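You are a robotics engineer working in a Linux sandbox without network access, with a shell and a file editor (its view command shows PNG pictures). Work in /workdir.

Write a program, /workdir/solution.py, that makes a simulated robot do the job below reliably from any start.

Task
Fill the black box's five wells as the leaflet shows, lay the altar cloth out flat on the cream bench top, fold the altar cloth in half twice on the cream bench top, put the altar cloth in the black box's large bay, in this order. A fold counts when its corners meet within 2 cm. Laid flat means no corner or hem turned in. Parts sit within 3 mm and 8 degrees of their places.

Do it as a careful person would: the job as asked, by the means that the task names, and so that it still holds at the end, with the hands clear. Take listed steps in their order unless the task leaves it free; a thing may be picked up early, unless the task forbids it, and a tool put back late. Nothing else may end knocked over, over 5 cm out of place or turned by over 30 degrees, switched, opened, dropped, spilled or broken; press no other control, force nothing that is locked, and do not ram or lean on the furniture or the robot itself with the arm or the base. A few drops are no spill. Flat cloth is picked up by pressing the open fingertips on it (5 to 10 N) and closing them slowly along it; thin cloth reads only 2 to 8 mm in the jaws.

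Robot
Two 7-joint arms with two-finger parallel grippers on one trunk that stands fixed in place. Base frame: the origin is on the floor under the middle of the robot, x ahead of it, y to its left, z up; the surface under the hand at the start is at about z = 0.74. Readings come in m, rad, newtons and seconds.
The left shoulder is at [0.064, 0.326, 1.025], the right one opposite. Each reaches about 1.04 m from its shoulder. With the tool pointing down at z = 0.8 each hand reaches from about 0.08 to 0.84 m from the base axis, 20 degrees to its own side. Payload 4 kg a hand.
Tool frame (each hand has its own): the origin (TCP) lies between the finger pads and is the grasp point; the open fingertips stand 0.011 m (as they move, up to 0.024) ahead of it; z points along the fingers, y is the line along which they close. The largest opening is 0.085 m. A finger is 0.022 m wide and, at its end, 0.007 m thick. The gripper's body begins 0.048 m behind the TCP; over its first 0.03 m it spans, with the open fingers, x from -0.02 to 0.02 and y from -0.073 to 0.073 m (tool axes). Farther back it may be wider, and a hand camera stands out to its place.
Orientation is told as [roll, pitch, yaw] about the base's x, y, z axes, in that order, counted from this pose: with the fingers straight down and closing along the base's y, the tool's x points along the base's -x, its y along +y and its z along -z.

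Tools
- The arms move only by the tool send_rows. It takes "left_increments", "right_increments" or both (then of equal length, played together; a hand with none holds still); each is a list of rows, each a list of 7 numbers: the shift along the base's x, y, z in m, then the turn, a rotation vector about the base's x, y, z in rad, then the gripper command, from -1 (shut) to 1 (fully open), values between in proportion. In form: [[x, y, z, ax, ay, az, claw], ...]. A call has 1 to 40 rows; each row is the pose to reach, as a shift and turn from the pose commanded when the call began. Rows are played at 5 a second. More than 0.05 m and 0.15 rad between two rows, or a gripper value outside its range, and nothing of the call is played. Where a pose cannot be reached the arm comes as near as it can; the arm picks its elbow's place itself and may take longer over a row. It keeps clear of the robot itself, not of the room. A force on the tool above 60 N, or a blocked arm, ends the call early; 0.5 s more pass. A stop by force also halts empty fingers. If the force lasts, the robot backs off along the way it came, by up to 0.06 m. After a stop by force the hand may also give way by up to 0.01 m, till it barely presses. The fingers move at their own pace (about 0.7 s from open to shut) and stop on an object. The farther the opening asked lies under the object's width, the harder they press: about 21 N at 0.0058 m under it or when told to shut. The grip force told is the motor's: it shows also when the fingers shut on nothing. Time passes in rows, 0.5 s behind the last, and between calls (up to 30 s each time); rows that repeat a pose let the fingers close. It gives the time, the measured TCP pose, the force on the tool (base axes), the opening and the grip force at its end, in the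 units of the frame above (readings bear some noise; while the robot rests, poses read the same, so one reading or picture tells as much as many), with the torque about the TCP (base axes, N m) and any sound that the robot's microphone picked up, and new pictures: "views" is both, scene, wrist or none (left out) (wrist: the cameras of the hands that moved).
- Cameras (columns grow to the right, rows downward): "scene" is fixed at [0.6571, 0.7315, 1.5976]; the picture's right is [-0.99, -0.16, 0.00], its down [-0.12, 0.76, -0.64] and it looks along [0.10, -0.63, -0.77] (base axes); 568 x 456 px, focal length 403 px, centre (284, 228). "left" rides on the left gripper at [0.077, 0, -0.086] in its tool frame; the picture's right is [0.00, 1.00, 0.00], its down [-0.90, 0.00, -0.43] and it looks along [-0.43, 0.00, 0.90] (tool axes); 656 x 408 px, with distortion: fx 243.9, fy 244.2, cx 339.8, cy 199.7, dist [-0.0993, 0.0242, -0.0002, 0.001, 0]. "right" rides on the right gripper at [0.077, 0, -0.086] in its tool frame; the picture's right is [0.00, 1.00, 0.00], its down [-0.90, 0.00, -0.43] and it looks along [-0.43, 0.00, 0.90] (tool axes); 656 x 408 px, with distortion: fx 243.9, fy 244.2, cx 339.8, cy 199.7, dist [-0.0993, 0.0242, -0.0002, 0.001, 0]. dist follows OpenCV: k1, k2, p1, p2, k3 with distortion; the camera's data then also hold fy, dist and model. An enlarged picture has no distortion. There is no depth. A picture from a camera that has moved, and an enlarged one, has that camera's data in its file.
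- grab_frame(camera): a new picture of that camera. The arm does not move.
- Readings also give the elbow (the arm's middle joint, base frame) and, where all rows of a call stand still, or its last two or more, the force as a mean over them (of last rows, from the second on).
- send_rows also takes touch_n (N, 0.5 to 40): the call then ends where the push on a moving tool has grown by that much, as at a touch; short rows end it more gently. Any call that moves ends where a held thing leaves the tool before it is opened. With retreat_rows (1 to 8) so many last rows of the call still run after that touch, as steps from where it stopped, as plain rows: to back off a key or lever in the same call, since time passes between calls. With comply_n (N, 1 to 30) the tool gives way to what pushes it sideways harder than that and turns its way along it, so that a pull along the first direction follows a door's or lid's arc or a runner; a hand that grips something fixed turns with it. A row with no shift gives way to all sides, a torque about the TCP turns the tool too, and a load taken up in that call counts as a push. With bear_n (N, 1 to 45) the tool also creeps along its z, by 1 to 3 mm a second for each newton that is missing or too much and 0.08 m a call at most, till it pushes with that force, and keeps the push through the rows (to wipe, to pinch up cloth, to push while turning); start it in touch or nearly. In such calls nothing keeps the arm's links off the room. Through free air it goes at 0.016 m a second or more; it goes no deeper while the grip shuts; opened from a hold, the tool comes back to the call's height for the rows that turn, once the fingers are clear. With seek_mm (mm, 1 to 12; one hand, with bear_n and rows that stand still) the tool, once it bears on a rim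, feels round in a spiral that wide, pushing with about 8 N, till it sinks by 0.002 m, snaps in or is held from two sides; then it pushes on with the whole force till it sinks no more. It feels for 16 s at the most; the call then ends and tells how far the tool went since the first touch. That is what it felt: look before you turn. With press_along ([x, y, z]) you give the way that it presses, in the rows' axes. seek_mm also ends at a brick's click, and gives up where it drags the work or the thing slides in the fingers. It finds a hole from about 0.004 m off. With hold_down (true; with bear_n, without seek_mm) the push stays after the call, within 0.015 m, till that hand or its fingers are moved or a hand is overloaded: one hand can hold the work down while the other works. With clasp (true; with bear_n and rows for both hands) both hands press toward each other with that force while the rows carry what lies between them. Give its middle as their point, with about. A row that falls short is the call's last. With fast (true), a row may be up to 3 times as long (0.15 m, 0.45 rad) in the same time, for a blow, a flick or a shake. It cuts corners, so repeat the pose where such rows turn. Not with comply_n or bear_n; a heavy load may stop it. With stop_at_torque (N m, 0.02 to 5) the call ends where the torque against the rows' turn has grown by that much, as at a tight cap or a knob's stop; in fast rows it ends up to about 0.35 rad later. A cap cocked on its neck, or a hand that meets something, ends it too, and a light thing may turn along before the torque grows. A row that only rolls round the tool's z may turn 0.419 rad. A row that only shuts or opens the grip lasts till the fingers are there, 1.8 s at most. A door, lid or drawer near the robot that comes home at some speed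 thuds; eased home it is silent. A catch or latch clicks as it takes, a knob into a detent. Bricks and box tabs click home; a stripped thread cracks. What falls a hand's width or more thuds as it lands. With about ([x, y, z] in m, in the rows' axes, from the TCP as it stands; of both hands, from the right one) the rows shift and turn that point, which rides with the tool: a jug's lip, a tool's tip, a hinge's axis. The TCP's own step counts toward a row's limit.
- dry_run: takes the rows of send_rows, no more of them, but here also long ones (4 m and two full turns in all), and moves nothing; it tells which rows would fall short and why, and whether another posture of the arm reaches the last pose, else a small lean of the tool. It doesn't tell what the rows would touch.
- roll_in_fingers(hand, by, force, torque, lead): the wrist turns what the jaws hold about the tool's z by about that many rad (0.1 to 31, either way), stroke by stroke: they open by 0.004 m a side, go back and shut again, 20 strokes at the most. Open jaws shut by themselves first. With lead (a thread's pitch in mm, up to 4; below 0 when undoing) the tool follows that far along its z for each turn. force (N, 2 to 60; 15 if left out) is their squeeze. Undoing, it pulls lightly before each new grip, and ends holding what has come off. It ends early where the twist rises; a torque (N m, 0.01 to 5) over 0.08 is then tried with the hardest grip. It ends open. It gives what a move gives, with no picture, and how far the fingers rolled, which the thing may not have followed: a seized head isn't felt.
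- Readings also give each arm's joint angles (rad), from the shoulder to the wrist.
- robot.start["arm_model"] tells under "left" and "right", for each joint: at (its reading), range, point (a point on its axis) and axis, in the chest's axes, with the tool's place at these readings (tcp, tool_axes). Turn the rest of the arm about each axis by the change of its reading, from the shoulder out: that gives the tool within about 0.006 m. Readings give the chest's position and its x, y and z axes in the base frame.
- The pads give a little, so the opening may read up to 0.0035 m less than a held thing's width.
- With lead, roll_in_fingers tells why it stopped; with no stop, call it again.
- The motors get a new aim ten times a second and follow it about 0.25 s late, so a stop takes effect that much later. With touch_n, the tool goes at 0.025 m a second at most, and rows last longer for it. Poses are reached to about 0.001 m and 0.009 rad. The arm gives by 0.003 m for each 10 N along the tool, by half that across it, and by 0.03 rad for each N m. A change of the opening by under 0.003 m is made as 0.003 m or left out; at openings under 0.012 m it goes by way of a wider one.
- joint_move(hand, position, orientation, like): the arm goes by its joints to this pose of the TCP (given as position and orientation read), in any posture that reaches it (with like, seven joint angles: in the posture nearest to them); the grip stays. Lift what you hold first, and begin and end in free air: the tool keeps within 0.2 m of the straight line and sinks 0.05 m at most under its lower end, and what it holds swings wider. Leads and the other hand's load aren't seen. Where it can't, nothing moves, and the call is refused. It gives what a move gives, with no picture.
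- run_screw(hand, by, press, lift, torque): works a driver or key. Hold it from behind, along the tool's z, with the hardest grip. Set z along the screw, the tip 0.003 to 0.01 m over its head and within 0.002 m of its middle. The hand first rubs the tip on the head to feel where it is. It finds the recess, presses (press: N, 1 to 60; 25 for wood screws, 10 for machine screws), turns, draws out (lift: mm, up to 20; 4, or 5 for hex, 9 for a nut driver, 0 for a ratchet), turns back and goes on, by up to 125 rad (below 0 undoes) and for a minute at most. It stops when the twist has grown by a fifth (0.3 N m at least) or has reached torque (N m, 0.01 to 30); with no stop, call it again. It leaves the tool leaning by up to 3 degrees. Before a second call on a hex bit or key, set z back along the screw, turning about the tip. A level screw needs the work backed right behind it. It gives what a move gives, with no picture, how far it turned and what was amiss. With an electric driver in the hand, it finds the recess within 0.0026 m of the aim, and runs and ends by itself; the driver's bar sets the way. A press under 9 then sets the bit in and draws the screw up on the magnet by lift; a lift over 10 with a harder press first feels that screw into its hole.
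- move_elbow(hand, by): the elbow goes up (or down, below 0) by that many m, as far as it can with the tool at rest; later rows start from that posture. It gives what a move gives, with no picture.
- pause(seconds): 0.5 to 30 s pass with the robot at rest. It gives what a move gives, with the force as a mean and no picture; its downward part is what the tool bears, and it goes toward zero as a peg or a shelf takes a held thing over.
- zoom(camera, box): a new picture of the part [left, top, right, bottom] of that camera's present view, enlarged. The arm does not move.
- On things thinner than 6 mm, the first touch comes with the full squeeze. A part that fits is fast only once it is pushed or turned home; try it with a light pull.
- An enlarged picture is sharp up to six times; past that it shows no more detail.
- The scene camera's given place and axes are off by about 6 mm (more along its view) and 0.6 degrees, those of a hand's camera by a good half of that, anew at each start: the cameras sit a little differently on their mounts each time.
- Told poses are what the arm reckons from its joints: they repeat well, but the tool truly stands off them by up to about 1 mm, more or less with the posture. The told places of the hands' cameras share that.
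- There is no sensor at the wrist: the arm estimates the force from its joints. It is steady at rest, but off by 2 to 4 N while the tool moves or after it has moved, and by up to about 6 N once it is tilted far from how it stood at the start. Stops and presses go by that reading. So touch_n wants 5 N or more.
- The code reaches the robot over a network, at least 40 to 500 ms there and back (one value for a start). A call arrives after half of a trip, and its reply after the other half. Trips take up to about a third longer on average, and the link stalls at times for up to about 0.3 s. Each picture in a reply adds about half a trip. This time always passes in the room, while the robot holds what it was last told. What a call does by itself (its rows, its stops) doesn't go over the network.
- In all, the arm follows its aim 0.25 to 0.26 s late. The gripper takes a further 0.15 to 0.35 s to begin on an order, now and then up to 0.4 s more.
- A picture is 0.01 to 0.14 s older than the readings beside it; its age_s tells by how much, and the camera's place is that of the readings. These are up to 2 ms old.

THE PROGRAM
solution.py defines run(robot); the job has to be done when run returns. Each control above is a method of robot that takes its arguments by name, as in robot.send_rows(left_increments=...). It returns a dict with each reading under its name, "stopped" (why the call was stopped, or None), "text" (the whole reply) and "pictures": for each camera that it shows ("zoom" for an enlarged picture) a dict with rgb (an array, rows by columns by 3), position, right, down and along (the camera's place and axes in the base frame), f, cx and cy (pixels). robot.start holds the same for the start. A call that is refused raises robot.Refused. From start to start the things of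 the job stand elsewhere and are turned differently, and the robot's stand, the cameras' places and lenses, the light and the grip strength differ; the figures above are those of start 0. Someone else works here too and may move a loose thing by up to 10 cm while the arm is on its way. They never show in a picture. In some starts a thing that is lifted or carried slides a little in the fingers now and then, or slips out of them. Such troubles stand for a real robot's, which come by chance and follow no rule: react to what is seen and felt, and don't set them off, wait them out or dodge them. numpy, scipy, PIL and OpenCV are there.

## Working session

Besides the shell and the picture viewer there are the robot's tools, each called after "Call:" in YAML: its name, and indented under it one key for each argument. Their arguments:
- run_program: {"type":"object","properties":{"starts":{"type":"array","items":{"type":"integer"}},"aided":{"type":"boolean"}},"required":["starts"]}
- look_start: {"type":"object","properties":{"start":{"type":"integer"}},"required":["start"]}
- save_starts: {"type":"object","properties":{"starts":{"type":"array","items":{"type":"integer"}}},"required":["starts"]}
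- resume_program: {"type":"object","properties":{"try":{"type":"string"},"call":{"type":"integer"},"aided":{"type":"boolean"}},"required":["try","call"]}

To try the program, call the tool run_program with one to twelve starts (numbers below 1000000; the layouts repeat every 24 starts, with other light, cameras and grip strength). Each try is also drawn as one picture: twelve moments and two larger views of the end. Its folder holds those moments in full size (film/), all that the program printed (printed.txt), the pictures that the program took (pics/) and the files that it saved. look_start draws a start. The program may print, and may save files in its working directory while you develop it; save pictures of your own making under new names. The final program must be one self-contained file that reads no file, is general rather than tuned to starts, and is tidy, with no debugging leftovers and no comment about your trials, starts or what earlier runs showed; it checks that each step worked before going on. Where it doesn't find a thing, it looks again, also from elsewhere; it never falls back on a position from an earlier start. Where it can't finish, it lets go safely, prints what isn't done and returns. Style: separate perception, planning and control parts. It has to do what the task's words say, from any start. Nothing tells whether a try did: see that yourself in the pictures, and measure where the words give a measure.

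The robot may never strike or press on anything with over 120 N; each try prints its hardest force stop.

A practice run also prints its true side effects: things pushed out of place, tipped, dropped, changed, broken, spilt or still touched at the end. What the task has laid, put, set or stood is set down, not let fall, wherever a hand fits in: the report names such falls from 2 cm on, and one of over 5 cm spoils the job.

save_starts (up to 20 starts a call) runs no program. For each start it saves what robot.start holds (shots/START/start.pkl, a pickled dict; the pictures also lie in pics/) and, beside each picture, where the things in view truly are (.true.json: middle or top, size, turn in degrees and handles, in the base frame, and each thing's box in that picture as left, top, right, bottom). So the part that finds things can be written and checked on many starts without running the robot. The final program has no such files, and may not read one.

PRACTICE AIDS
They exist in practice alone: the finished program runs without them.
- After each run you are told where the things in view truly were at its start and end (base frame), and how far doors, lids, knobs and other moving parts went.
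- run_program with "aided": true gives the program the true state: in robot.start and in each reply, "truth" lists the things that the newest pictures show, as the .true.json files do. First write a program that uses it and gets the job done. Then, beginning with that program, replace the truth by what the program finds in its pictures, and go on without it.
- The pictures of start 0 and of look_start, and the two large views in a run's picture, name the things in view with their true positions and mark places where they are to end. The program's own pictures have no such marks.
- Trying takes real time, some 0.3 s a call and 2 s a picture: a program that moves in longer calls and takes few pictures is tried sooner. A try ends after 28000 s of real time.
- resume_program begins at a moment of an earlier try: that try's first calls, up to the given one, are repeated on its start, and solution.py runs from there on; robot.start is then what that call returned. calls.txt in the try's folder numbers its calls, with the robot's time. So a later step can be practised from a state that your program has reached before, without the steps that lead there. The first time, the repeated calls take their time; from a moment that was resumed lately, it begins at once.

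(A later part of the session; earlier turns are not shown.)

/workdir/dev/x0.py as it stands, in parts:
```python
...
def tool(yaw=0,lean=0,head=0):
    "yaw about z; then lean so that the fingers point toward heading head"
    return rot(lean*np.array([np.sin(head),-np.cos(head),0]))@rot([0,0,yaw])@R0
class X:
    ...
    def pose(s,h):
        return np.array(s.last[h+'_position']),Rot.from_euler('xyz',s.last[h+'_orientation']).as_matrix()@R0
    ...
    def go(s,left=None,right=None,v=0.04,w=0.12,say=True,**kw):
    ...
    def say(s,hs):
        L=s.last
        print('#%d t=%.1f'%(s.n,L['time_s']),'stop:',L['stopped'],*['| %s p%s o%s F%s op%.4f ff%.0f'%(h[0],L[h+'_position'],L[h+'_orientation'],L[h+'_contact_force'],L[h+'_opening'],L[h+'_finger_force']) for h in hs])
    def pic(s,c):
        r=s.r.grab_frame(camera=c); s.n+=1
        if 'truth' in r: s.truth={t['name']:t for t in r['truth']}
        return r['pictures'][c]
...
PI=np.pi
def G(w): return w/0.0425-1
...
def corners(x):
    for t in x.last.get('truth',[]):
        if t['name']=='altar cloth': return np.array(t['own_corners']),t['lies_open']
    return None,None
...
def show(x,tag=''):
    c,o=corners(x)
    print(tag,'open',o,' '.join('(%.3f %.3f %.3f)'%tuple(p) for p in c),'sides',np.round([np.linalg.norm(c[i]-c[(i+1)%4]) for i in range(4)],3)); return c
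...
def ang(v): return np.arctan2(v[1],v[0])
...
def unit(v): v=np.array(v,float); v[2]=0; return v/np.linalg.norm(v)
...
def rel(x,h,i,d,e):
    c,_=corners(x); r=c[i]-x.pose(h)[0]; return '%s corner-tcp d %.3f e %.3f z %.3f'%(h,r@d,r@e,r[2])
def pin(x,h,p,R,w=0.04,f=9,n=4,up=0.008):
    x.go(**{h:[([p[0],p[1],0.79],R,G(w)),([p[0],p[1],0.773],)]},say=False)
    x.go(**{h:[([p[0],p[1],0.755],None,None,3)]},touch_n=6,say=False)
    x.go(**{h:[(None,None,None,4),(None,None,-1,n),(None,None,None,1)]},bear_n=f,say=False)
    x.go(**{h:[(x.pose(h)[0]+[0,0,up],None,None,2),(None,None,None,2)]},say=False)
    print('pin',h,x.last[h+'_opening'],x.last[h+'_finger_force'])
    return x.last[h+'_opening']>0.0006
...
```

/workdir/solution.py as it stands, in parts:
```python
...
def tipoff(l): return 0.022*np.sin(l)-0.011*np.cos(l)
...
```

View /workdir/tmp/a.png

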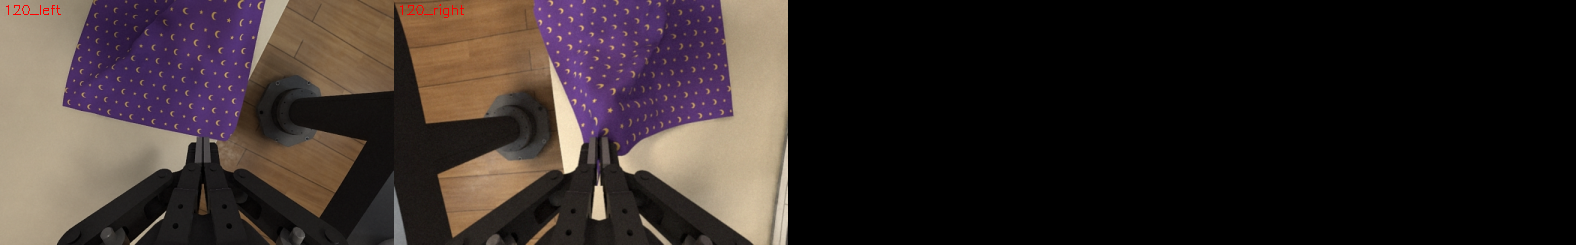

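```bash
cd /workdir; ls; ls dev tmp runs; cat dev/x0.py; cat dev/e13.py; cat tmp/p.py; cat dev/mont.py; nproc
```

```text
dev
pics
runs
shots
solution.py
start0
tmp
dev:
an.py
e1.py
e10.py
e11.py
e12.py
e13.py
e2.py
e3.py
e4.py
e5.py
e6.py
e7.py
e8.py
e9.py
mont.py
sheet.py
x0.py

runs:
003_start13
004_start9
005_start9
006_start9
007_start9
008_start9
009_start9
010_start9
011_start9
012_start9
013_start9
014_start12
014_start18
014_start19
014_start9
015_start9
016_start9
017_start9
018_start9
019_start9

tmp:
a.png
all.txt
p.py
sheet0.png
sheet1.png
sheet2.png
sheet3.png
import numpy as np, cv2, pickle, time
from scipy.spatial.transform import Rotation as Rot
R0=np.diag([-1.,1,-1])
def rot(v): return Rot.from_rotvec(v).as_matrix()
def tool(yaw=0,lean=0,head=0):
    "yaw about z; then lean so that the fingers point toward heading head"
    return rot(lean*np.array([np.sin(head),-np.cos(head),0]))@rot([0,0,yaw])@R0
class X:
    def __init__(s,robot):
        s.r=robot; s.last=robot.start; s.g={h:robot.start[h+'_opening']/0.0425-1 for h in('left','right')}
        s.g={h:(1 if v>0.95 else -1 if v<-0.7 else v) for h,v in s.g.items()}
        s.n=0
    def pose(s,h):
        return np.array(s.last[h+'_position']),Rot.from_euler('xyz',s.last[h+'_orientation']).as_matrix()@R0
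    def rows(s,h,way,n=None,v=0.04,w=0.12):
        p0,R_0=s.pose(h); out=[]; p,R,g=p0,R_0,s.g[h]
        for wp in way:
            p1=p if wp[0] is None else np.array(wp[0],float); R1=R if len(wp)<2 or wp[1] is None else wp[1]; g1=g if len(wp)<3 or wp[2] is None else wp[2]
            rv=Rot.from_matrix(R1@R.T).as_rotvec()
            k=wp[3] if len(wp)>3 else max(1,int(np.ceil(max(np.linalg.norm(p1-p)/v,np.linalg.norm(rv)/w))))
            for i in range(1,k+1):
                t=i/k
                out.append(list(p+(p1-p)*t-p0)+list(Rot.from_matrix(rot(rv*t)@R@R_0.T).as_rotvec())+[g+(g1-g)*t])
            p,R,g=p1,R1,g1
        return out
    def go(s,left=None,right=None,v=0.04,w=0.12,say=True,**kw):
        a={}
        if left: a['left']=s.rows('left',left,v=v,w=w)
        if right: a['right']=s.rows('right',right,v=v,w=w)
        n=max(len(r) for r in a.values())
        for h in a:
            a[h]+= [a[h][-1]]*(n-len(a[h])); s.g[h]=a[h][-1][6]
        t=time.time()
        s.last=s.r.send_rows(**{h+'_increments':[[float(x) for x in r] for r in a[h]] for h in a},**kw); s.n+=1
        if say: s.say(list(a))
        return s.last
    def say(s,hs):
        L=s.last
        print('#%d t=%.1f'%(s.n,L['time_s']),'stop:',L['stopped'],*['| %s p%s o%s F%s op%.4f ff%.0f'%(h[0],L[h+'_position'],L[h+'_orientation'],L[h+'_contact_force'],L[h+'_opening'],L[h+'_finger_force']) for h in hs])
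    def pic(s,c):
        r=s.r.grab_frame(camera=c); s.n+=1
        if 'truth' in r: s.truth={t['name']:t for t in r['truth']}
        return r['pictures'][c]
    def zoom(s,c,b):
        r=s.r.zoom(camera=c,box=b); s.n+=1
        return r['pictures']['zoom']
    def cloth(s):
        s.pic('scene'); t=s.truth.get('altar cloth'); print('   cloth',t and {k:t[k] for k in t if k in('own_corners','lies_open','top_z')}); return t and np.array(t['own_corners'])
PI=np.pi
def G(w): return w/0.0425-1
def flip(x):
    x.go(left=[(None,tool(1.5)),(None,tool(PI))],right=[(None,tool(-1.5)),(None,tool(PI))],w=0.14,say=False)
def pinch(x,h,p,R,w=0.03,f=7,n=8):
    x.go(**{h:[([p[0],p[1],0.80],R,G(w)),([p[0],p[1],0.775],)]},say=False)
    x.go(**{h:[([p[0],p[1],0.745],None,None,6)]},touch_n=5)
    x.go(**{h:[(None,None,None,1),(None,None,-1,n),(None,None,None,2)]},bear_n=f)
def corners(x):
    for t in x.last.get('truth',[]):
        if t['name']=='altar cloth': return np.array(t['own_corners']),t['lies_open']
    return None,None
def pinch(x,h,p,R,w=0.03,f=7,n=2,say=False):
    x.go(**{h:[([p[0],p[1],0.80],R,G(w)),([p[0],p[1],0.774],)]},say=False)
    x.go(**{h:[([p[0],p[1],0.755],None,None,3)]},touch_n=5,say=False); z=x.last[h+'_position'][2]; t=x.last['time_s']
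    x.go(**{h:[(None,None,None,1),(None,None,-1,n),(None,None,None,1)]},bear_n=f,say=False)
    print('pinch',h,'w',w,'touch z',z,'then',x.last[h+'_position'],'op',x.last[h+'_opening'],x.last[h+'_finger_force'],'dt %.1f'%(x.last['time_s']-t))
def show(x,tag=''):
    c,o=corners(x)
    print(tag,'open',o,' '.join('(%.3f %.3f %.3f)'%tuple(p) for p in c),'sides',np.round([np.linalg.norm(c[i]-c[(i+1)%4]) for i in range(4)],3)); return c
def put(x,h,p,w=0.04,R=None):
    x.go(**{h:[([p[0],p[1],0.769],R)]},say=False,v=0.025)
    x.go(**{h:[(None,None,G(w),1),(None,None,None,1),([p[0],p[1],0.83],)]},say=False)
def dirv(a): return np.array([np.cos(a),np.sin(a),0])
def ang(v): return np.arctan2(v[1],v[0])
def arc(p,q,H,n=10,z0=0.768,z1=0.775):
    out=[]
    for i in range(1,n+1):
        t=PI*i/n; s=(1-np.cos(t))/2
        r=p+(q-p)*s; out.append([r[0],r[1],z0+(z1-z0)*s+H*np.sin(t)])
    return out
def pinch2(x,P,R,w=0.04,f=7,n=2):
    x.go(**{h:[([P[h][0],P[h][1],0.82],R[h],G(w)),([P[h][0],P[h][1],0.774],)] for h in P},say=False)
    for h in P:
        x.go(**{h:[([P[h][0],P[h][1],0.755],None,None,3)]},touch_n=5,say=False); z=x.last[h+'_position'][2]; t=x.last['time_s']
        x.go(**{h:[(None,None,None,1),(None,None,-1,n),(None,None,None,1)]},bear_n=f,say=False)
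        print('pinch',h,'w',w,'touch z',z,'then',x.last[h+'_position'],'op',x.last[h+'_opening'],x.last[h+'_finger_force'],'dt %.1f'%(x.last['time_s']-t))
        x.go(**{h:[(x.pose(h)[0]+[0,0,0.008],)]},say=False)
def grab(x,h,i,R,w=0.04,f=7,n=3,k=0.035,tries=3,toward=None):
    for _ in range(tries):
        c,_o=corners(x); ctr=c.mean(0) if toward is None else toward
        p=c[i]+(ctr-c[i])/np.linalg.norm(ctr-c[i])*k
        x.go(**{h:[([p[0],p[1],0.80],R,G(w)),([p[0],p[1],0.774],)]},say=False)
        x.go(**{h:[([p[0],p[1],0.755],None,None,3)]},touch_n=5,say=False); z=x.last[h+'_position'][2]; t=x.last['time_s']
        x.go(**{h:[(None,None,None,1),(None,None,-1,n),(None,None,None,1)]},bear_n=f,say=False)
        print('pinch',h,'w',w,'touch z',z,'then',x.last[h+'_position'],'op',x.last[h+'_opening'],x.last[h+'_finger_force'],'dt %.1f'%(x.last['time_s']-t))
        x.go(**{h:[(x.pose(h)[0]+[0,0,0.01],)]},say=False); show(x,'  ')
        if x.last[h+'_opening']>0.001: return True
        x.go(**{h:[(x.pose(h)[0]+[0,0,0.02],None,G(w))]},say=False)
def project(pic,P):
    d=np.array(P)-pic['position']; z=d@pic['along']
    return np.array([pic['cx']+pic['f']*(d@pic['right'])/z,pic['cy']+pic['f']*(d@pic['down'])/z])
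def camof(x,h):
    p,R=x.pose(h)
    return dict(position=p+R@[0.077,0,-0.086],right=R@[0,1,0],down=R@[-0.9025,0,-0.4307],along=R@[-0.4307,0,0.9025],f=243.9,cx=339.8,cy=199.7)
def peek(x,h,P,half=55):
    u,v=project(camof(x,h),P); u=np.clip(u,half+1,655-half); v=np.clip(v,half*0.62+1,407-half*0.62)
    return x.zoom(h,[int(u-half),int(v-half*0.62),int(u+half),int(v+half*0.62)])
def unit(v): v=np.array(v,float); v[2]=0; return v/np.linalg.norm(v)
def grabp(x,h,p,R,w=0.04,f=7,n=3,up=0.006):
    x.go(**{h:[([p[0],p[1],0.79],R,G(w)),([p[0],p[1],0.774],)]},say=False)
    x.go(**{h:[([p[0],p[1],0.755],None,None,3)]},touch_n=5,say=False); z=x.last[h+'_position'][2]; t=x.last['time_s']
    x.go(**{h:[(None,None,None,1),(None,None,-1,n),(None,None,None,1)]},bear_n=f,say=False)
    x.go(**{h:[(x.pose(h)[0]+[0,0,up],None,None,3)]},say=False)
    print('pinch',h,'touch z',z,'op',x.last[h+'_opening'],x.last[h+'_finger_force'],'dt %.1f'%(x.last['time_s']-t))
def rel(x,h,i,d,e):
    c,_=corners(x); r=c[i]-x.pose(h)[0]; return '%s corner-tcp d %.3f e %.3f z %.3f'%(h,r@d,r@e,r[2])
def pin(x,h,p,R,w=0.04,f=9,n=4,up=0.008):
    x.go(**{h:[([p[0],p[1],0.79],R,G(w)),([p[0],p[1],0.773],)]},say=False)
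    x.go(**{h:[([p[0],p[1],0.755],None,None,3)]},touch_n=6,say=False)
    x.go(**{h:[(None,None,None,4),(None,None,-1,n),(None,None,None,1)]},bear_n=f,say=False)
    x.go(**{h:[(x.pose(h)[0]+[0,0,up],None,None,2),(None,None,None,2)]},say=False)
    print('pin',h,x.last[h+'_opening'],x.last[h+'_finger_force'])
    return x.last[h+'_opening']>0.0006
def pinc(x,h,idx,d,e,R,w=0.04,o=-0.004,side=0.02,**k):
    for _ in range(3):
        c,_o=corners(x); q=idx(c) if callable(idx) else c[idx]
        if pin(x,h,q+d*(o+w/2)+e*side,R,w,**k): return True
        x.go(**{h:[(x.pose(h)[0]+[0,0,0.015],None,G(w))]},say=False)
def pull(x,h,i,t,k=0.03,hi=0.80):
    for _ in range(3):
        c,_o=corners(x); ctr=c.mean(0); b=unit(ctr-c[i]); a=ang(b); p=c[i]+b*k
        head=a if np.cos(a)>0 else a+PI
        head=(head+PI)%(2*PI)-PI
        if p[0]>0.76: head=np.clip(head,-0.6,0.6)
        R=tool(PI+head,0.5 if p[0]>0.76 or t[0]>0.76 else 0.25,head)
        if pin(x,h,p,R,0.045): break
        x.go(**{h:[(x.pose(h)[0]+[0,0,0.015],None,G(0.045))]},say=False)
    c,_o=corners(x); q=x.pose(h)[0]; t=q+(np.array(t)-c[i])*[1,1,0]
    x.go(**{h:[([(t[0]+q[0])/2,(t[1]+q[1])/2,hi],),([t[0],t[1],0.78],),([t[0],t[1],0.770],),(None,None,G(0.045),1),([t[0],t[1],0.81],)]},v=0.025,say=False)
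    show(x,'pull%d'%i)
def tipoff(l): return 0.022*np.sin(l)-0.011*np.cos(l)
def run(robot):
    x=X(robot); x.last=robot.pause(seconds=0.5); c=show(x,'start')
    d=unit(c[0]+c[3]-c[1]-c[2]); e=np.array([-d[1],d[0],0]); a=ang(d)   # e points left
    hl,hr=a-PI/4,a+PI/4
    RL=tool(PI+hl,LEAN,hl); RR=tool(PI+hr,LEAN,hr)
    x.go(left=[([0.52,0.3,0.86],RL)],right=[([0.55,0.0,0.86],RR)],say=False)
    pinc(x,'left',1,dirv(hl),0*d,RL,W,K-tipoff(LEAN)-W/2,0)
    pinc(x,'right',2,dirv(hr),0*d,RR,W,K-tipoff(LEAN)-W/2,0); c=show(x)
    print(rel(x,'left',1,d,e),rel(x,'right',2,d,e))
    pl,pr=x.pose('left')[0],x.pose('right')[0]; span=np.linalg.norm((pl-pr)[:2]); print('span',span)
    RL=rot([0,0,-YAW])@RL; RR=rot([0,0,YAW])@RR
    m=(pl+pr)/2+d*0.02; m[2]=0.765+0.16; span=SPAN
    x.go(left=[(m+e*span/2,RL)],right=[(m-e*span/2,RR)],v=0.02,views='wrist'); c=show(x,'up')
    print(rel(x,'left',1,d,e),rel(x,'right',2,d,e))
    e2=unit(c[0]-c[3]); t=(c[0]+c[3])/2-d*BACK; t[2]=ZE
    P=[m+(t-m)*np.array([np.sin(s),np.sin(s),1-np.cos(s)]) for s in np.linspace(0,PI/2,11)[1:]]
    x.go(left=[(p+e2*span/2,None,None,1) for p in P],right=[(p-e2*span/2,None,None,1) for p in P],views='wrist'); c=show(x,'down')
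    print(rel(x,'left',1,d,e),rel(x,'right',2,d,e))
    x.go(**{h:[(None,None,G(0.045),1),(None,None,None,2)] for h in('left','right')},say=False,views='wrist'); show(x,'opened')
    print(rel(x,'left',1,d,e),rel(x,'right',2,d,e))
    x.go(**{h:[(x.pose(h)[0]+[0,0,0.06],)] for h in('left','right')},say=False); c=show(x,'released')
    print('miss',[np.round([(c[i]-c[j])@d,(c[i]-c[j])@e],3) for i,j in((1,0),(2,3))])
    x.go(right=[([0.45,-0.15,0.95],tool(PI+0.9,0.6,0.9),1)],left=[([0.55,0.16,0.87],tool(PI,0.4,0),1)],say=False); x.pic('left')
W=0.04;K=0.024;LEAN=0.35;YAW=0.785;SPAN=0.245;BACK=0.01;ZE=0.778
import sys,cv2,glob,numpy as np,os
# mont.py run cols scale pattern...
run=sorted(glob.glob('runs/%s*'%sys.argv[1]))[-1] if sys.argv[1]!='last' else sorted(glob.glob('runs/*'))[-1]
cols=int(sys.argv[2]); sc=float(sys.argv[3])
fs=[]
for p in sys.argv[4:]: fs+=sorted(glob.glob(run+'/'+p+'.png'))
ims=[]
for f in fs:
    im=cv2.resize(cv2.imread(f),None,fx=sc,fy=sc,interpolation=cv2.INTER_AREA if sc<1 else cv2.INTER_CUBIC); cv2.putText(im,os.path.basename(f)[:-4],(3,14),0,0.45,(0,0,255),1); ims.append(im)
H=max(i.shape[0] for i in ims);W=max(i.shape[1] for i in ims)
rows=(len(ims)+cols-1)//cols
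out=np.zeros((rows*H,cols*W,3),np.uint8)
for k,i in enumerate(ims): out[k//cols*H:k//cols*H+i.shape[0],k%cols*W:k%cols*W+i.shape[1]]=i
cv2.imwrite('tmp/a.png',out); print(run,len(fs),out.shape)
2
```

View /workdir/start0/pics/000_scene.png

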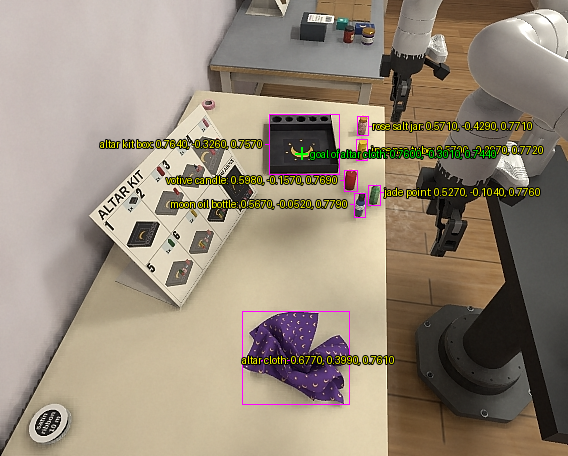

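```bash
cd /workdir; ls runs/016_start9 runs/016_start9/pics runs/007_start9/pics; tail -40 runs/016_start9/printed.txt; cat runs/007_start9/calls.txt | tail -20; cat shots/9/pics/*scene.true.json | python3 -c "
import json,sys
d=json.load(sys.stdin)
for t in (d if isinstance(d,list) else d.get('things',d)): print(t)"
```

```text
runs/007_start9/pics:
016_left.json
016_left.png
022_left.json
022_left.png
028_left.json
028_left.png
033_left.json
033_left.png
040_left.json
040_left.png
045_left.json
045_left.png

runs/016_start9:
calls.txt
film
film.png
pics
printed.txt
solution.py

runs/016_start9/pics:
048_left.json
048_left.png
049_left.json
049_left.png
098_left.json
098_left.png
098_right.json
098_right.png
start open 0.98 (0.772 0.518 0.744) (0.485 0.418 0.738) (0.560 0.125 0.746) (0.863 0.214 0.741) sides [0.304 0.303 0.316 0.317]
pin left 0.0028 9.0
pull2 open 0.88 (0.706 0.424 0.742) (0.475 0.286 0.684) (0.524 0.013 0.770) (0.806 0.125 0.741) sides [0.275 0.29  0.305 0.315]
pin left 0.002 10.0
pull3 open 0.7 (0.843 0.301 0.743) (0.542 0.225 0.741) (0.740 -0.006 0.776) (0.836 -0.008 0.745) sides [0.31  0.306 0.101 0.309]
pin left 0.0024 24.2
pull0 open 0.63 (0.837 0.312 0.750) (0.556 0.235 0.741) (0.748 0.002 0.775) (0.853 0.023 0.741) sides [0.291 0.304 0.112 0.29 ]
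pin left 0.0024 4.8
pull1 open 0.95 (0.786 0.351 0.743) (0.493 0.294 0.741) (0.562 -0.007 0.741) (0.842 0.039 0.741) sides [0.298 0.309 0.284 0.317]
pin left 0.0 27.2
pin left 0.0 30.1
pin left 0.0 28.9
pull2 open 0.98 (0.786 0.351 0.743) (0.493 0.294 0.741) (0.538 -0.012 0.746) (0.843 0.039 0.741) sides [0.298 0.309 0.309 0.317]
#39 t=172.0 stop: None | l p[0.7205, 0.2808, 0.8799] o[-0.003, 0.499, 3.136] F[-0.7, 0.6, 0.9] op0.0452 ff0 | r p[0.7008, -0.05, 0.8796] o[0.002, 0.599, -3.138] F[-1.6, 0.4, -0.2] op0.0405 ff0
14 37.0 s send_rows
15 37.2 s grab_frame
16 40.4 s send_rows
17 41.8 s send_rows
18 48.9 s send_rows
19 49.8 s send_rows
20 50.0 s grab_frame
21 52.6 s send_rows
22 53.7 s send_rows
23 55.8 s send_rows
24 59.3 s send_rows
25 61.5 s send_rows
26 63.0 s send_rows
27 70.3 s send_rows
28 71.2 s send_rows
29 71.4 s grab_frame
30 73.3 s send_rows
31 74.2 s send_rows
32 76.3 s send_rows
33 78.4 s send_rows
{'name': 'altar kit box', 'centre': [0.701, -0.363, 0.757], 'size': [0.266, 0.214, 0.034], 'yaw': -89.0, 'tilt': 0, 'foot_top_z': [0.74, 0.774], 'box': [383, 123, 454, 215]}
{'name': 'votive candle', 'centre': [0.539, -0.362, 0.769], 'size': [0.032, 0.032, 0.058], 'yaw': -97.0, 'tilt': 0, 'foot_top_z': [0.74, 0.798], 'box': [446, 168, 464, 197]}
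{'name': 'moon oil bottle', 'centre': [0.569, -0.167, 0.779], 'size': [0.026, 0.026, 0.078], 'yaw': -83.0, 'tilt': 0, 'foot_top_z': [0.74, 0.818], 'box': [393, 209, 409, 244]}
{'name': 'rose salt jar', 'centre': [0.67, -0.577, 0.771], 'size': [0.03, 0.03, 0.062], 'yaw': -113.0, 'tilt': 0, 'foot_top_z': [0.74, 0.802], 'box': [430, 103, 446, 130]}
{'name': 'jade point', 'centre': [0.536, -0.31, 0.776], 'size': [0.024, 0.028, 0.072], 'yaw': -61.0, 'tilt': 0, 'foot_top_z': [0.74, 0.812], 'box': [437, 181, 455, 210]}
{'name': 'incense tube', 'centre': [0.542, -0.476, 0.772], 'size': [0.026, 0.026, 0.065], 'yaw': -73.0, 'tilt': 0, 'foot_top_z': [0.74, 0.805], 'box': [464, 140, 482, 169]}
{'name': 'altar cloth', 'centre': [0.677, 0.299, 0.761], 'corners': [[0.596, 0.225, 0.741], [0.775, 0.223, 0.741], [0.799, 0.33, 0.741], [0.578, 0.373, 0.742]], 'top_z': 0.812, 'own_corners': [[0.578, 0.373, 0.742], [0.596, 0.225, 0.741], [0.648, 0.178, 0.741], [0.799, 0.33, 0.741]], 'lies_open': 0.33, 'box': [142, 320, 276, 455]}
{'name': 'cream bench top', 'top': [0.85, 0.0, 0.74], 'size': [0.7, 1.38], 'yaw': 180.0}
{'name': "black box's large bay", 'top': [0.701, -0.337, 0.744], 'size': [0.204, 0.204], 'yaw': -179.0}
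```

```bash
cd /workdir; python3 -c "
import pickle
s=pickle.load(open('shots/9/start.pkl','rb'))
for h in ('left','right'):
    print(h, s['arm_model'][h] if not isinstance(s['arm_model'][h],list) else '')
    print(s[h+'_joint angles'], s[h+'_position'], s[h+'_orientation'])
print(s['chest position'],s['chest axes'])
"
cat > dev/e14.py <<'E'
def run(robot):
    x=X(robot); x.last=robot.pause(seconds=0.5); c=show(x,'start')
    d=unit(c[0]+c[3]-c[1]-c[2]); e=np.array([-d[1],d[0],0]); a=ang(d)   # e points left
    RL=tool(a+PI/2,LEAN,a-PI/2); RR=tool(a-PI/2,LEAN,a+PI/2)
    x.go(left=[([0.62,0.32,0.86],RL)],right=[([0.66,0.0,0.86],RR)],say=False)
    for h,R,ij,s in (('left',RL,(0,1),-1),('right',RR,(2,3),1)):
        for _ in range(3):
            c,_o=corners(x); m=(c[ij[0]]+c[ij[1]])/2
            if pin(x,h,m+s*e*(K-tipoff(LEAN)),R,W): break
            x.go(**{h:[(x.pose(h)[0]+[0,0,0.015],None,G(W))]},say=False)
        c=show(x); print(rel(x,h,ij[0],d,e),rel(x,h,ij[1],d,e))
    pl,pr=x.pose('left')[0],x.pose('right')[0]; span=np.linalg.norm((pl-pr)[:2]); print('span',span)
    m=(pl+pr)/2; m[2]=0.765+0.18
    x.go(left=[(m+e*span/2,RL)],right=[(m-e*span/2,RR)],v=0.02,views='both'); c=show(x,'up')
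    print(rel(x,'left',0,d,e),rel(x,'left',1,d,e));print(rel(x,'right',3,d,e),rel(x,'right',2,d,e))
    m=m+d*0.08
    x.go(left=[(m+e*span/2,RL)],right=[(m-e*span/2,RR)],v=0.02,say=False)
    t=m-d*0.19; t[2]=ZE
    P=[m+(t-m)*np.array([1-np.cos(s),1-np.cos(s),np.sin(s)])*0.5+(t-m)*0.5*s/(PI/2) for s in np.linspace(0,PI/2,14)[1:]]
    x.go(left=[(p+e*span/2,None,None,1) for p in P],right=[(p-e*span/2,None,None,1) for p in P],views='both'); c=show(x,'down')
    x.go(**{h:[(None,None,G(0.03),1),(None,None,None,2)] for h in('left','right')},say=False); show(x,'opened')
    x.go(**{h:[(x.pose(h)[0]+[0,0,0.06],)] for h in('left','right')},say=False); c=show(x,'released')
    print('miss',[np.round([(c[i]-c[j])@d,(c[i]-c[j])@e],3) for i,j in((1,0),(2,3))])
    x.go(right=[([0.5,-0.15,0.95],None,1)],left=[([0.6,0.25,0.92],tool(PI/2),1)],say=False); x.pic('left')
W=0.04;K=0.025;LEAN=0.35;ZE=0.772
E
cat dev/x0.py dev/e14.py > solution.py
```

```text
left {'at': [-0.01885, 0.5154, -0.62762, 1.29975, 0.29758, 1.4186, 2.55097], 'range': [[-3.05433, 3.05433], [-2.19911, 2.19911], [-3.05433, 3.05433], [0.03491, 2.53073], [-3.05433, 3.05433], [-2.04204, 2.04204], [-3.05433, 3.05433]], 'point': [[0.06, 0.33, -0.1284], [0.0599, 0.3354, 0.0], [0.1635, 0.3437, 0.183], [0.264, 0.3404, 0.3679], [0.432, 0.2205, 0.3382], [0.5188, 0.162, 0.3222], [0.5188, 0.1619, 0.1547]], 'axis': [[0.0, 0.0, -1.0], [-0.0189, 0.9998, 0.0], [0.4928, 0.0093, 0.8701], [0.4956, 0.8189, -0.2895], [0.8211, -0.5504, -0.1514], [0.5569, 0.8306, 0.0005], [0.0004, 0.0003, -1.0]], 'slides': [False, False, False, False, False, False, False], 'tcp': [0.5188, 0.162, 0.0127], 'tool_axes': [[-1.0, 0.0001, -0.0004], [0.0001, 1.0, 0.0003], [0.0004, 0.0003, -1.0]]}
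[-0.019, 0.515, -0.628, 1.3, 0.298, 1.419, 2.552] [0.5189, 0.1618, 1.0376] [0.0, 0.0, 0.0]
right {'at': [-0.54594, 0.57683, -1.20794, 1.52838, 0.54332, 1.41162, 2.44503], 'range': [[-3.05433, 3.05433], [-2.19911, 2.19911], [-3.05433, 3.05433], [0.03491, 2.53073], [-3.05433, 3.05433], [-2.04204, 2.04204], [-3.05433, 3.05433]], 'point': [[0.06, -0.33, -0.1284], [0.0572, -0.3346, 0.0], [0.1519, -0.3996, 0.1763], [0.2469, -0.4547, 0.3559], [0.4019, -0.3184, 0.3263], [0.4822, -0.2513, 0.3096], [0.4823, -0.2512, 0.1421]], 'axis': [[0.0, 0.0, 1.0], [0.5192, 0.8546, 0.0], [-0.4661, 0.2832, -0.8382], [-0.4855, 0.7102, 0.5098], [-0.7587, -0.632, 0.1579], [-0.6401, 0.7683, -0.0008], [-0.001, 0.0002, 1.0]], 'slides': [False, False, False, False, False, False, False], 'tcp': [0.4824, -0.2513, 0.0001], 'tool_axes': [[-1.0, 0.0019, -0.001], [0.0019, 1.0, -0.0002], [0.001, -0.0002, -1.0]]}
[-0.546, 0.576, -1.208, 1.529, 0.543, 1.412, 2.445] [0.4824, -0.2513, 1.025] [0.0, -0.002, -0.002]
[-0.0001, 0.0, 1.0249] [[1.0, -0.0004, 0.0], [0.0004, 1.0, 0.0], [0.0, 0.0, 1.0]]
```

Call:
resume_program:
  try: "016_start9"
  call: 72
  aided: true

```text
start 9: the program crashed; ended at 177 s after 2 calls; force stops 0; side effects: none; picture: runs/020_start9/film.png
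truly, at the start (base frame, m): altar kit box middle [0.701, -0.363, 0.757], turned -89.0 degrees; votive candle middle [0.539, -0.362, 0.769], turned -97.0 degrees; moon oil bottle middle [0.569, -0.167, 0.779], turned -83.0 degrees; rose salt jar middle [0.67, -0.577, 0.771], turned -113.0 degrees; jade point middle [0.536, -0.31, 0.776], turned -61.0 degrees; incense tube middle [0.542, -0.476, 0.772], turned -73.0 degrees; altar cloth middle [0.677, 0.299, 0.761], its own corners [[0.578, 0.373, 0.742], [0.596, 0.225, 0.741], [0.648, 0.178, 0.741], [0.799, 0.33, 0.741]], 33% lying open; cream bench top top [0.85, 0.0, 0.74], turned 180.0 degrees; black box's large bay top [0.701, -0.337, 0.744], turned -179.0 degrees
truly, at the end (base frame, m): altar kit box middle [0.701, -0.363, 0.757], turned -89.0 degrees; votive candle middle [0.539, -0.362, 0.769], turned -97.0 degrees; moon oil bottle middle [0.569, -0.167, 0.779], turned -83.0 degrees; rose salt jar middle [0.67, -0.577, 0.771], turned -113.0 degrees; jade point middle [0.536, -0.31, 0.776], turned -61.0 degrees; incense tube middle [0.542, -0.476, 0.772], turned -73.0 degrees; altar cloth middle [0.663, 0.167, 0.742], its own corners [[0.786, 0.351, 0.743], [0.493, 0.294, 0.741], [0.538, -0.012, 0.746], [0.843, 0.039, 0.741]], 98% lying open; cream bench top top [0.85, 0.0, 0.74], turned 180.0 degrees; black box's large bay top [0.701, -0.337, 0.744], turned -179.0 degrees; leaflet middle [0.984, -0.05, 0.873], turned -98.0 degrees
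start open 0.98 (0.786 0.351 0.743) (0.493 0.294 0.741) (0.538 -0.012 0.746) (0.843 0.039 0.741) sides [0.298 0.309 0.309 0.317]
Traceback (most recent call last):
  File "solution.py", line 148, in run
    if pin(x,h,m+s*e*(K-tipoff(LEAN)),R,W): break
                        ^^^^^^
NameError: name 'tipoff' is not defined
```

```bash
cd /workdir; echo 'def tipoff(l): return 0.022*np.sin(l)-0.011*np.cos(l)' >> dev/x0.py; cat dev/x0.py dev/e14.py > solution.py
```

```text
(no output)
```

Call:
resume_program:
  try: "016_start9"
  call: 72
  aided: true

```text
start 9: the program crashed; ended at 202 s after 13 calls; force stops 0; side effects: ak cloth is still touched; picture: runs/021_start9/film.png
truly, at the start (base frame, m): altar kit box middle [0.701, -0.363, 0.757], turned -89.0 degrees; votive candle middle [0.539, -0.362, 0.769], turned -97.0 degrees; moon oil bottle middle [0.569, -0.167, 0.779], turned -83.0 degrees; rose salt jar middle [0.67, -0.577, 0.771], turned -113.0 degrees; jade point middle [0.536, -0.31, 0.776], turned -61.0 degrees; incense tube middle [0.542, -0.476, 0.772], turned -73.0 degrees; altar cloth middle [0.677, 0.299, 0.761], its own corners [[0.578, 0.373, 0.742], [0.596, 0.225, 0.741], [0.648, 0.178, 0.741], [0.799, 0.33, 0.741]], 33% lying open; cream bench top top [0.85, 0.0, 0.74], turned 180.0 degrees; black box's large bay top [0.701, -0.337, 0.744], turned -179.0 degrees
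truly, at the end (base frame, m): altar kit box middle [0.701, -0.363, 0.757], turned -89.0 degrees; votive candle middle [0.539, -0.362, 0.769], turned -97.0 degrees; moon oil bottle middle [0.569, -0.167, 0.779], turned -83.0 degrees; rose salt jar middle [0.67, -0.577, 0.771], turned -113.0 degrees; jade point middle [0.536, -0.31, 0.776], turned -61.0 degrees; incense tube middle [0.542, -0.476, 0.772], turned -73.0 degrees; altar cloth middle [0.672, 0.178, 0.854], its own corners [[0.632, 0.339, 0.808], [0.641, 0.327, 0.788], [0.694, 0.019, 0.78], [0.709, 0.034, 0.779]], 15% lying open; cream bench top top [0.85, 0.0, 0.74], turned 180.0 degrees; black box's large bay top [0.701, -0.337, 0.744], turned -179.0 degrees; leaflet middle [0.984, -0.05, 0.873], turned -98.0 degrees
start open 0.98 (0.786 0.351 0.743) (0.493 0.294 0.741) (0.538 -0.012 0.746) (0.843 0.039 0.741) sides [0.298 0.309 0.309 0.317]
pin left 0.002 37.0
 open 0.93 (0.770 0.359 0.741) (0.511 0.316 0.741) (0.532 0.002 0.747) (0.841 0.050 0.741) sides [0.263 0.315 0.313 0.317]
left corner-tcp d 0.135 e 0.043 z -0.027 left corner-tcp d -0.127 e 0.047 z -0.027
pin right 0.0024 15.9
 open 0.88 (0.771 0.356 0.741) (0.509 0.314 0.741) (0.549 0.001 0.746) (0.822 0.043 0.741) sides [0.265 0.316 0.276 0.317]
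right corner-tcp d -0.139 e -0.030 z -0.021 right corner-tcp d 0.137 e -0.037 z -0.026
span 0.24012906946057153
#10 t=200.8 stop: None | l p[0.641, 0.2921, 0.9453] o[0.0, 0.347, 1.745] F[-0.1, -0.3, 0.2] op0.0020 ff37 | r p[0.6841, 0.0562, 0.9447] o[0.007, 0.347, -1.391] F[-1.0, 0.2, -0.7] op0.0024 ff16
up open 0.15 (0.621 0.337 0.808) (0.629 0.325 0.789) (0.685 0.018 0.781) (0.704 0.033 0.780) sides [0.024 0.312 0.024 0.316]
left corner-tcp d -0.012 e 0.048 z -0.137 left corner-tcp d -0.006 e 0.035 z -0.156
right corner-tcp d 0.015 e -0.026 z -0.165 right corner-tcp d -0.006 e -0.038 z -0.164
Traceback (most recent call last):
  File "solution.py", line 160, in run
    x.go(left=[(p+e*span/2,None,None,1) for p in P],right=[(p-e*span/2,None,None,1) for p in P],views='both'); c=show(x,'down')
    ~~~~^^^^^^^^^^^^^^^^^^^^^^^^^^^^^^^^^^^^^^^^^^^^^^^^^^^^^^^^^^^^^^^^^^^^^^^^^^^^^^^^^^^^^^^^^^^^^^^^^^^^^
  File "solution.py", line 34, in go
    s.last=s.r.send_rows(**{h+'_increments':[[float(x) for x in r] for r in a[h]] for h in a},**kw); s.n+=1
           ~~~~~~~~~~~~~^^^^^^^^^^^^^^^^^^^^^^^^^^^^^^^^^^^^^^^^^^^^^^^^^^^^^^^^^^^^^^^^^^^^^^^^^^^
Refused: row 1 steps farther than a row can; nothing moved
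```

```bash
cd /workdir; tail -8 runs/021_start9/calls.txt; python3 dev/mont.py last 2 1 'pics/*'
```

```text
77 183.9 s send_rows
78 185.4 s send_rows
79 186.9 s send_rows
80 188.4 s send_rows
81 196.8 s send_rows
82 198.3 s send_rows
83 200.8 s send_rows
84 202.1 s send_rows
runs/021_start9 5 (1368, 1312, 3)
```

View /workdir/tmp/a.png

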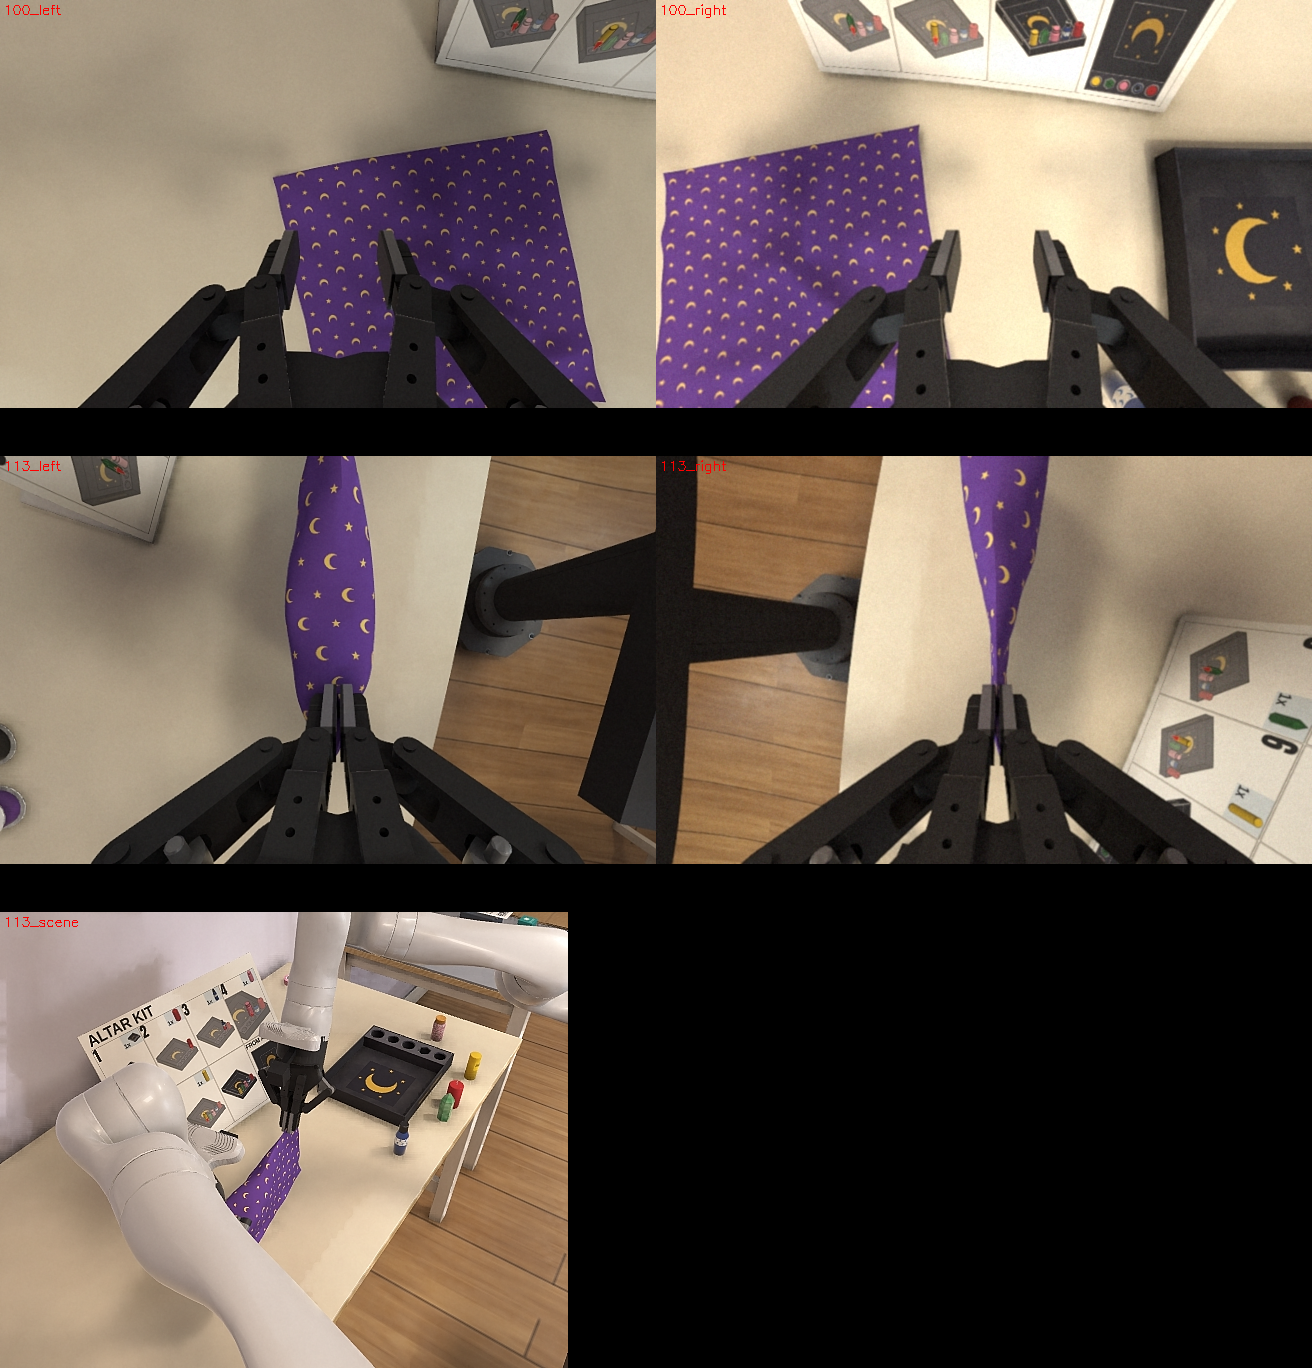

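```bash
cd /workdir; python3 - <<'E'
s=open('dev/x0.py').read()
s=s.replace("""        if say: s.say(list(a))
""","""        if say: s.say(list(a))
        if not any(k in kw for k in('touch_n','bear_n')):
            err={h:np.linalg.norm(s.pose(h)[0]-P0[h]-a[h][-1][:3]) for h in a}
            if s.last['stopped'] or max(err.values())>0.004: print('  !!',s.n,s.last['stopped'],{h:round(v,3) for h,v in err.items()},[l for l in s.last['text'].split('\\n') if 'short' in l or 'clear' in l][:2])
""").replace("""        n=max(len(r) for r in a.values())
""","""        n=max(len(r) for r in a.values()); P0={h:s.pose(h)[0] for h in a}
""")
open('dev/x0.py','w').write(s)
E
cat > dev/e15.py <<'E'
def run(robot):
    x=X(robot); x.last=robot.pause(seconds=0.5); c=show(x,'start'); x.say(['left','right'])
    pl,pr=x.pose('left')[0],x.pose('right')[0]; span=np.linalg.norm((pl-pr)[:2]); e=unit(pl-pr); d=np.array([e[1],-e[0],0]); m=(pl+pr)/2
    m=m+d*0.08
    x.go(left=[(m+e*span/2,)],right=[(m-e*span/2,)],v=0.02); print(x.last['text'][:600])
    m=(x.pose('left')[0]+x.pose('right')[0])/2
    t=m-d*0.19; t[2]=ZE
    P=[m+(t-m)*np.array([1-np.cos(s),1-np.cos(s),np.sin(s)])*0.5+(t-m)*0.5*s/(PI/2) for s in np.linspace(0,PI/2,14)[1:]]
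    x.go(left=[(p+e*span/2,None,None,1) for p in P],right=[(p-e*span/2,None,None,1) for p in P],views='both'); c=show(x,'down')
    x.go(**{h:[(None,None,G(0.03),1),(None,None,None,2)] for h in('left','right')},say=False); show(x,'opened')
    x.go(**{h:[(x.pose(h)[0]+[0,0,0.06],)] for h in('left','right')},say=False); c=show(x,'released')
    print('miss',[np.round([(c[i]-c[j])@d,(c[i]-c[j])@e],3) for i,j in((1,0),(2,3))])
    x.go(right=[([0.5,-0.15,0.95],None,1)],left=[([0.6,0.25,0.92],tool(PI/2),1)],say=False); x.pic('left')
W=0.04;K=0.025;LEAN=0.35;ZE=0.772
E
cat dev/x0.py dev/e15.py > solution.py
```

```text
(no output)
```

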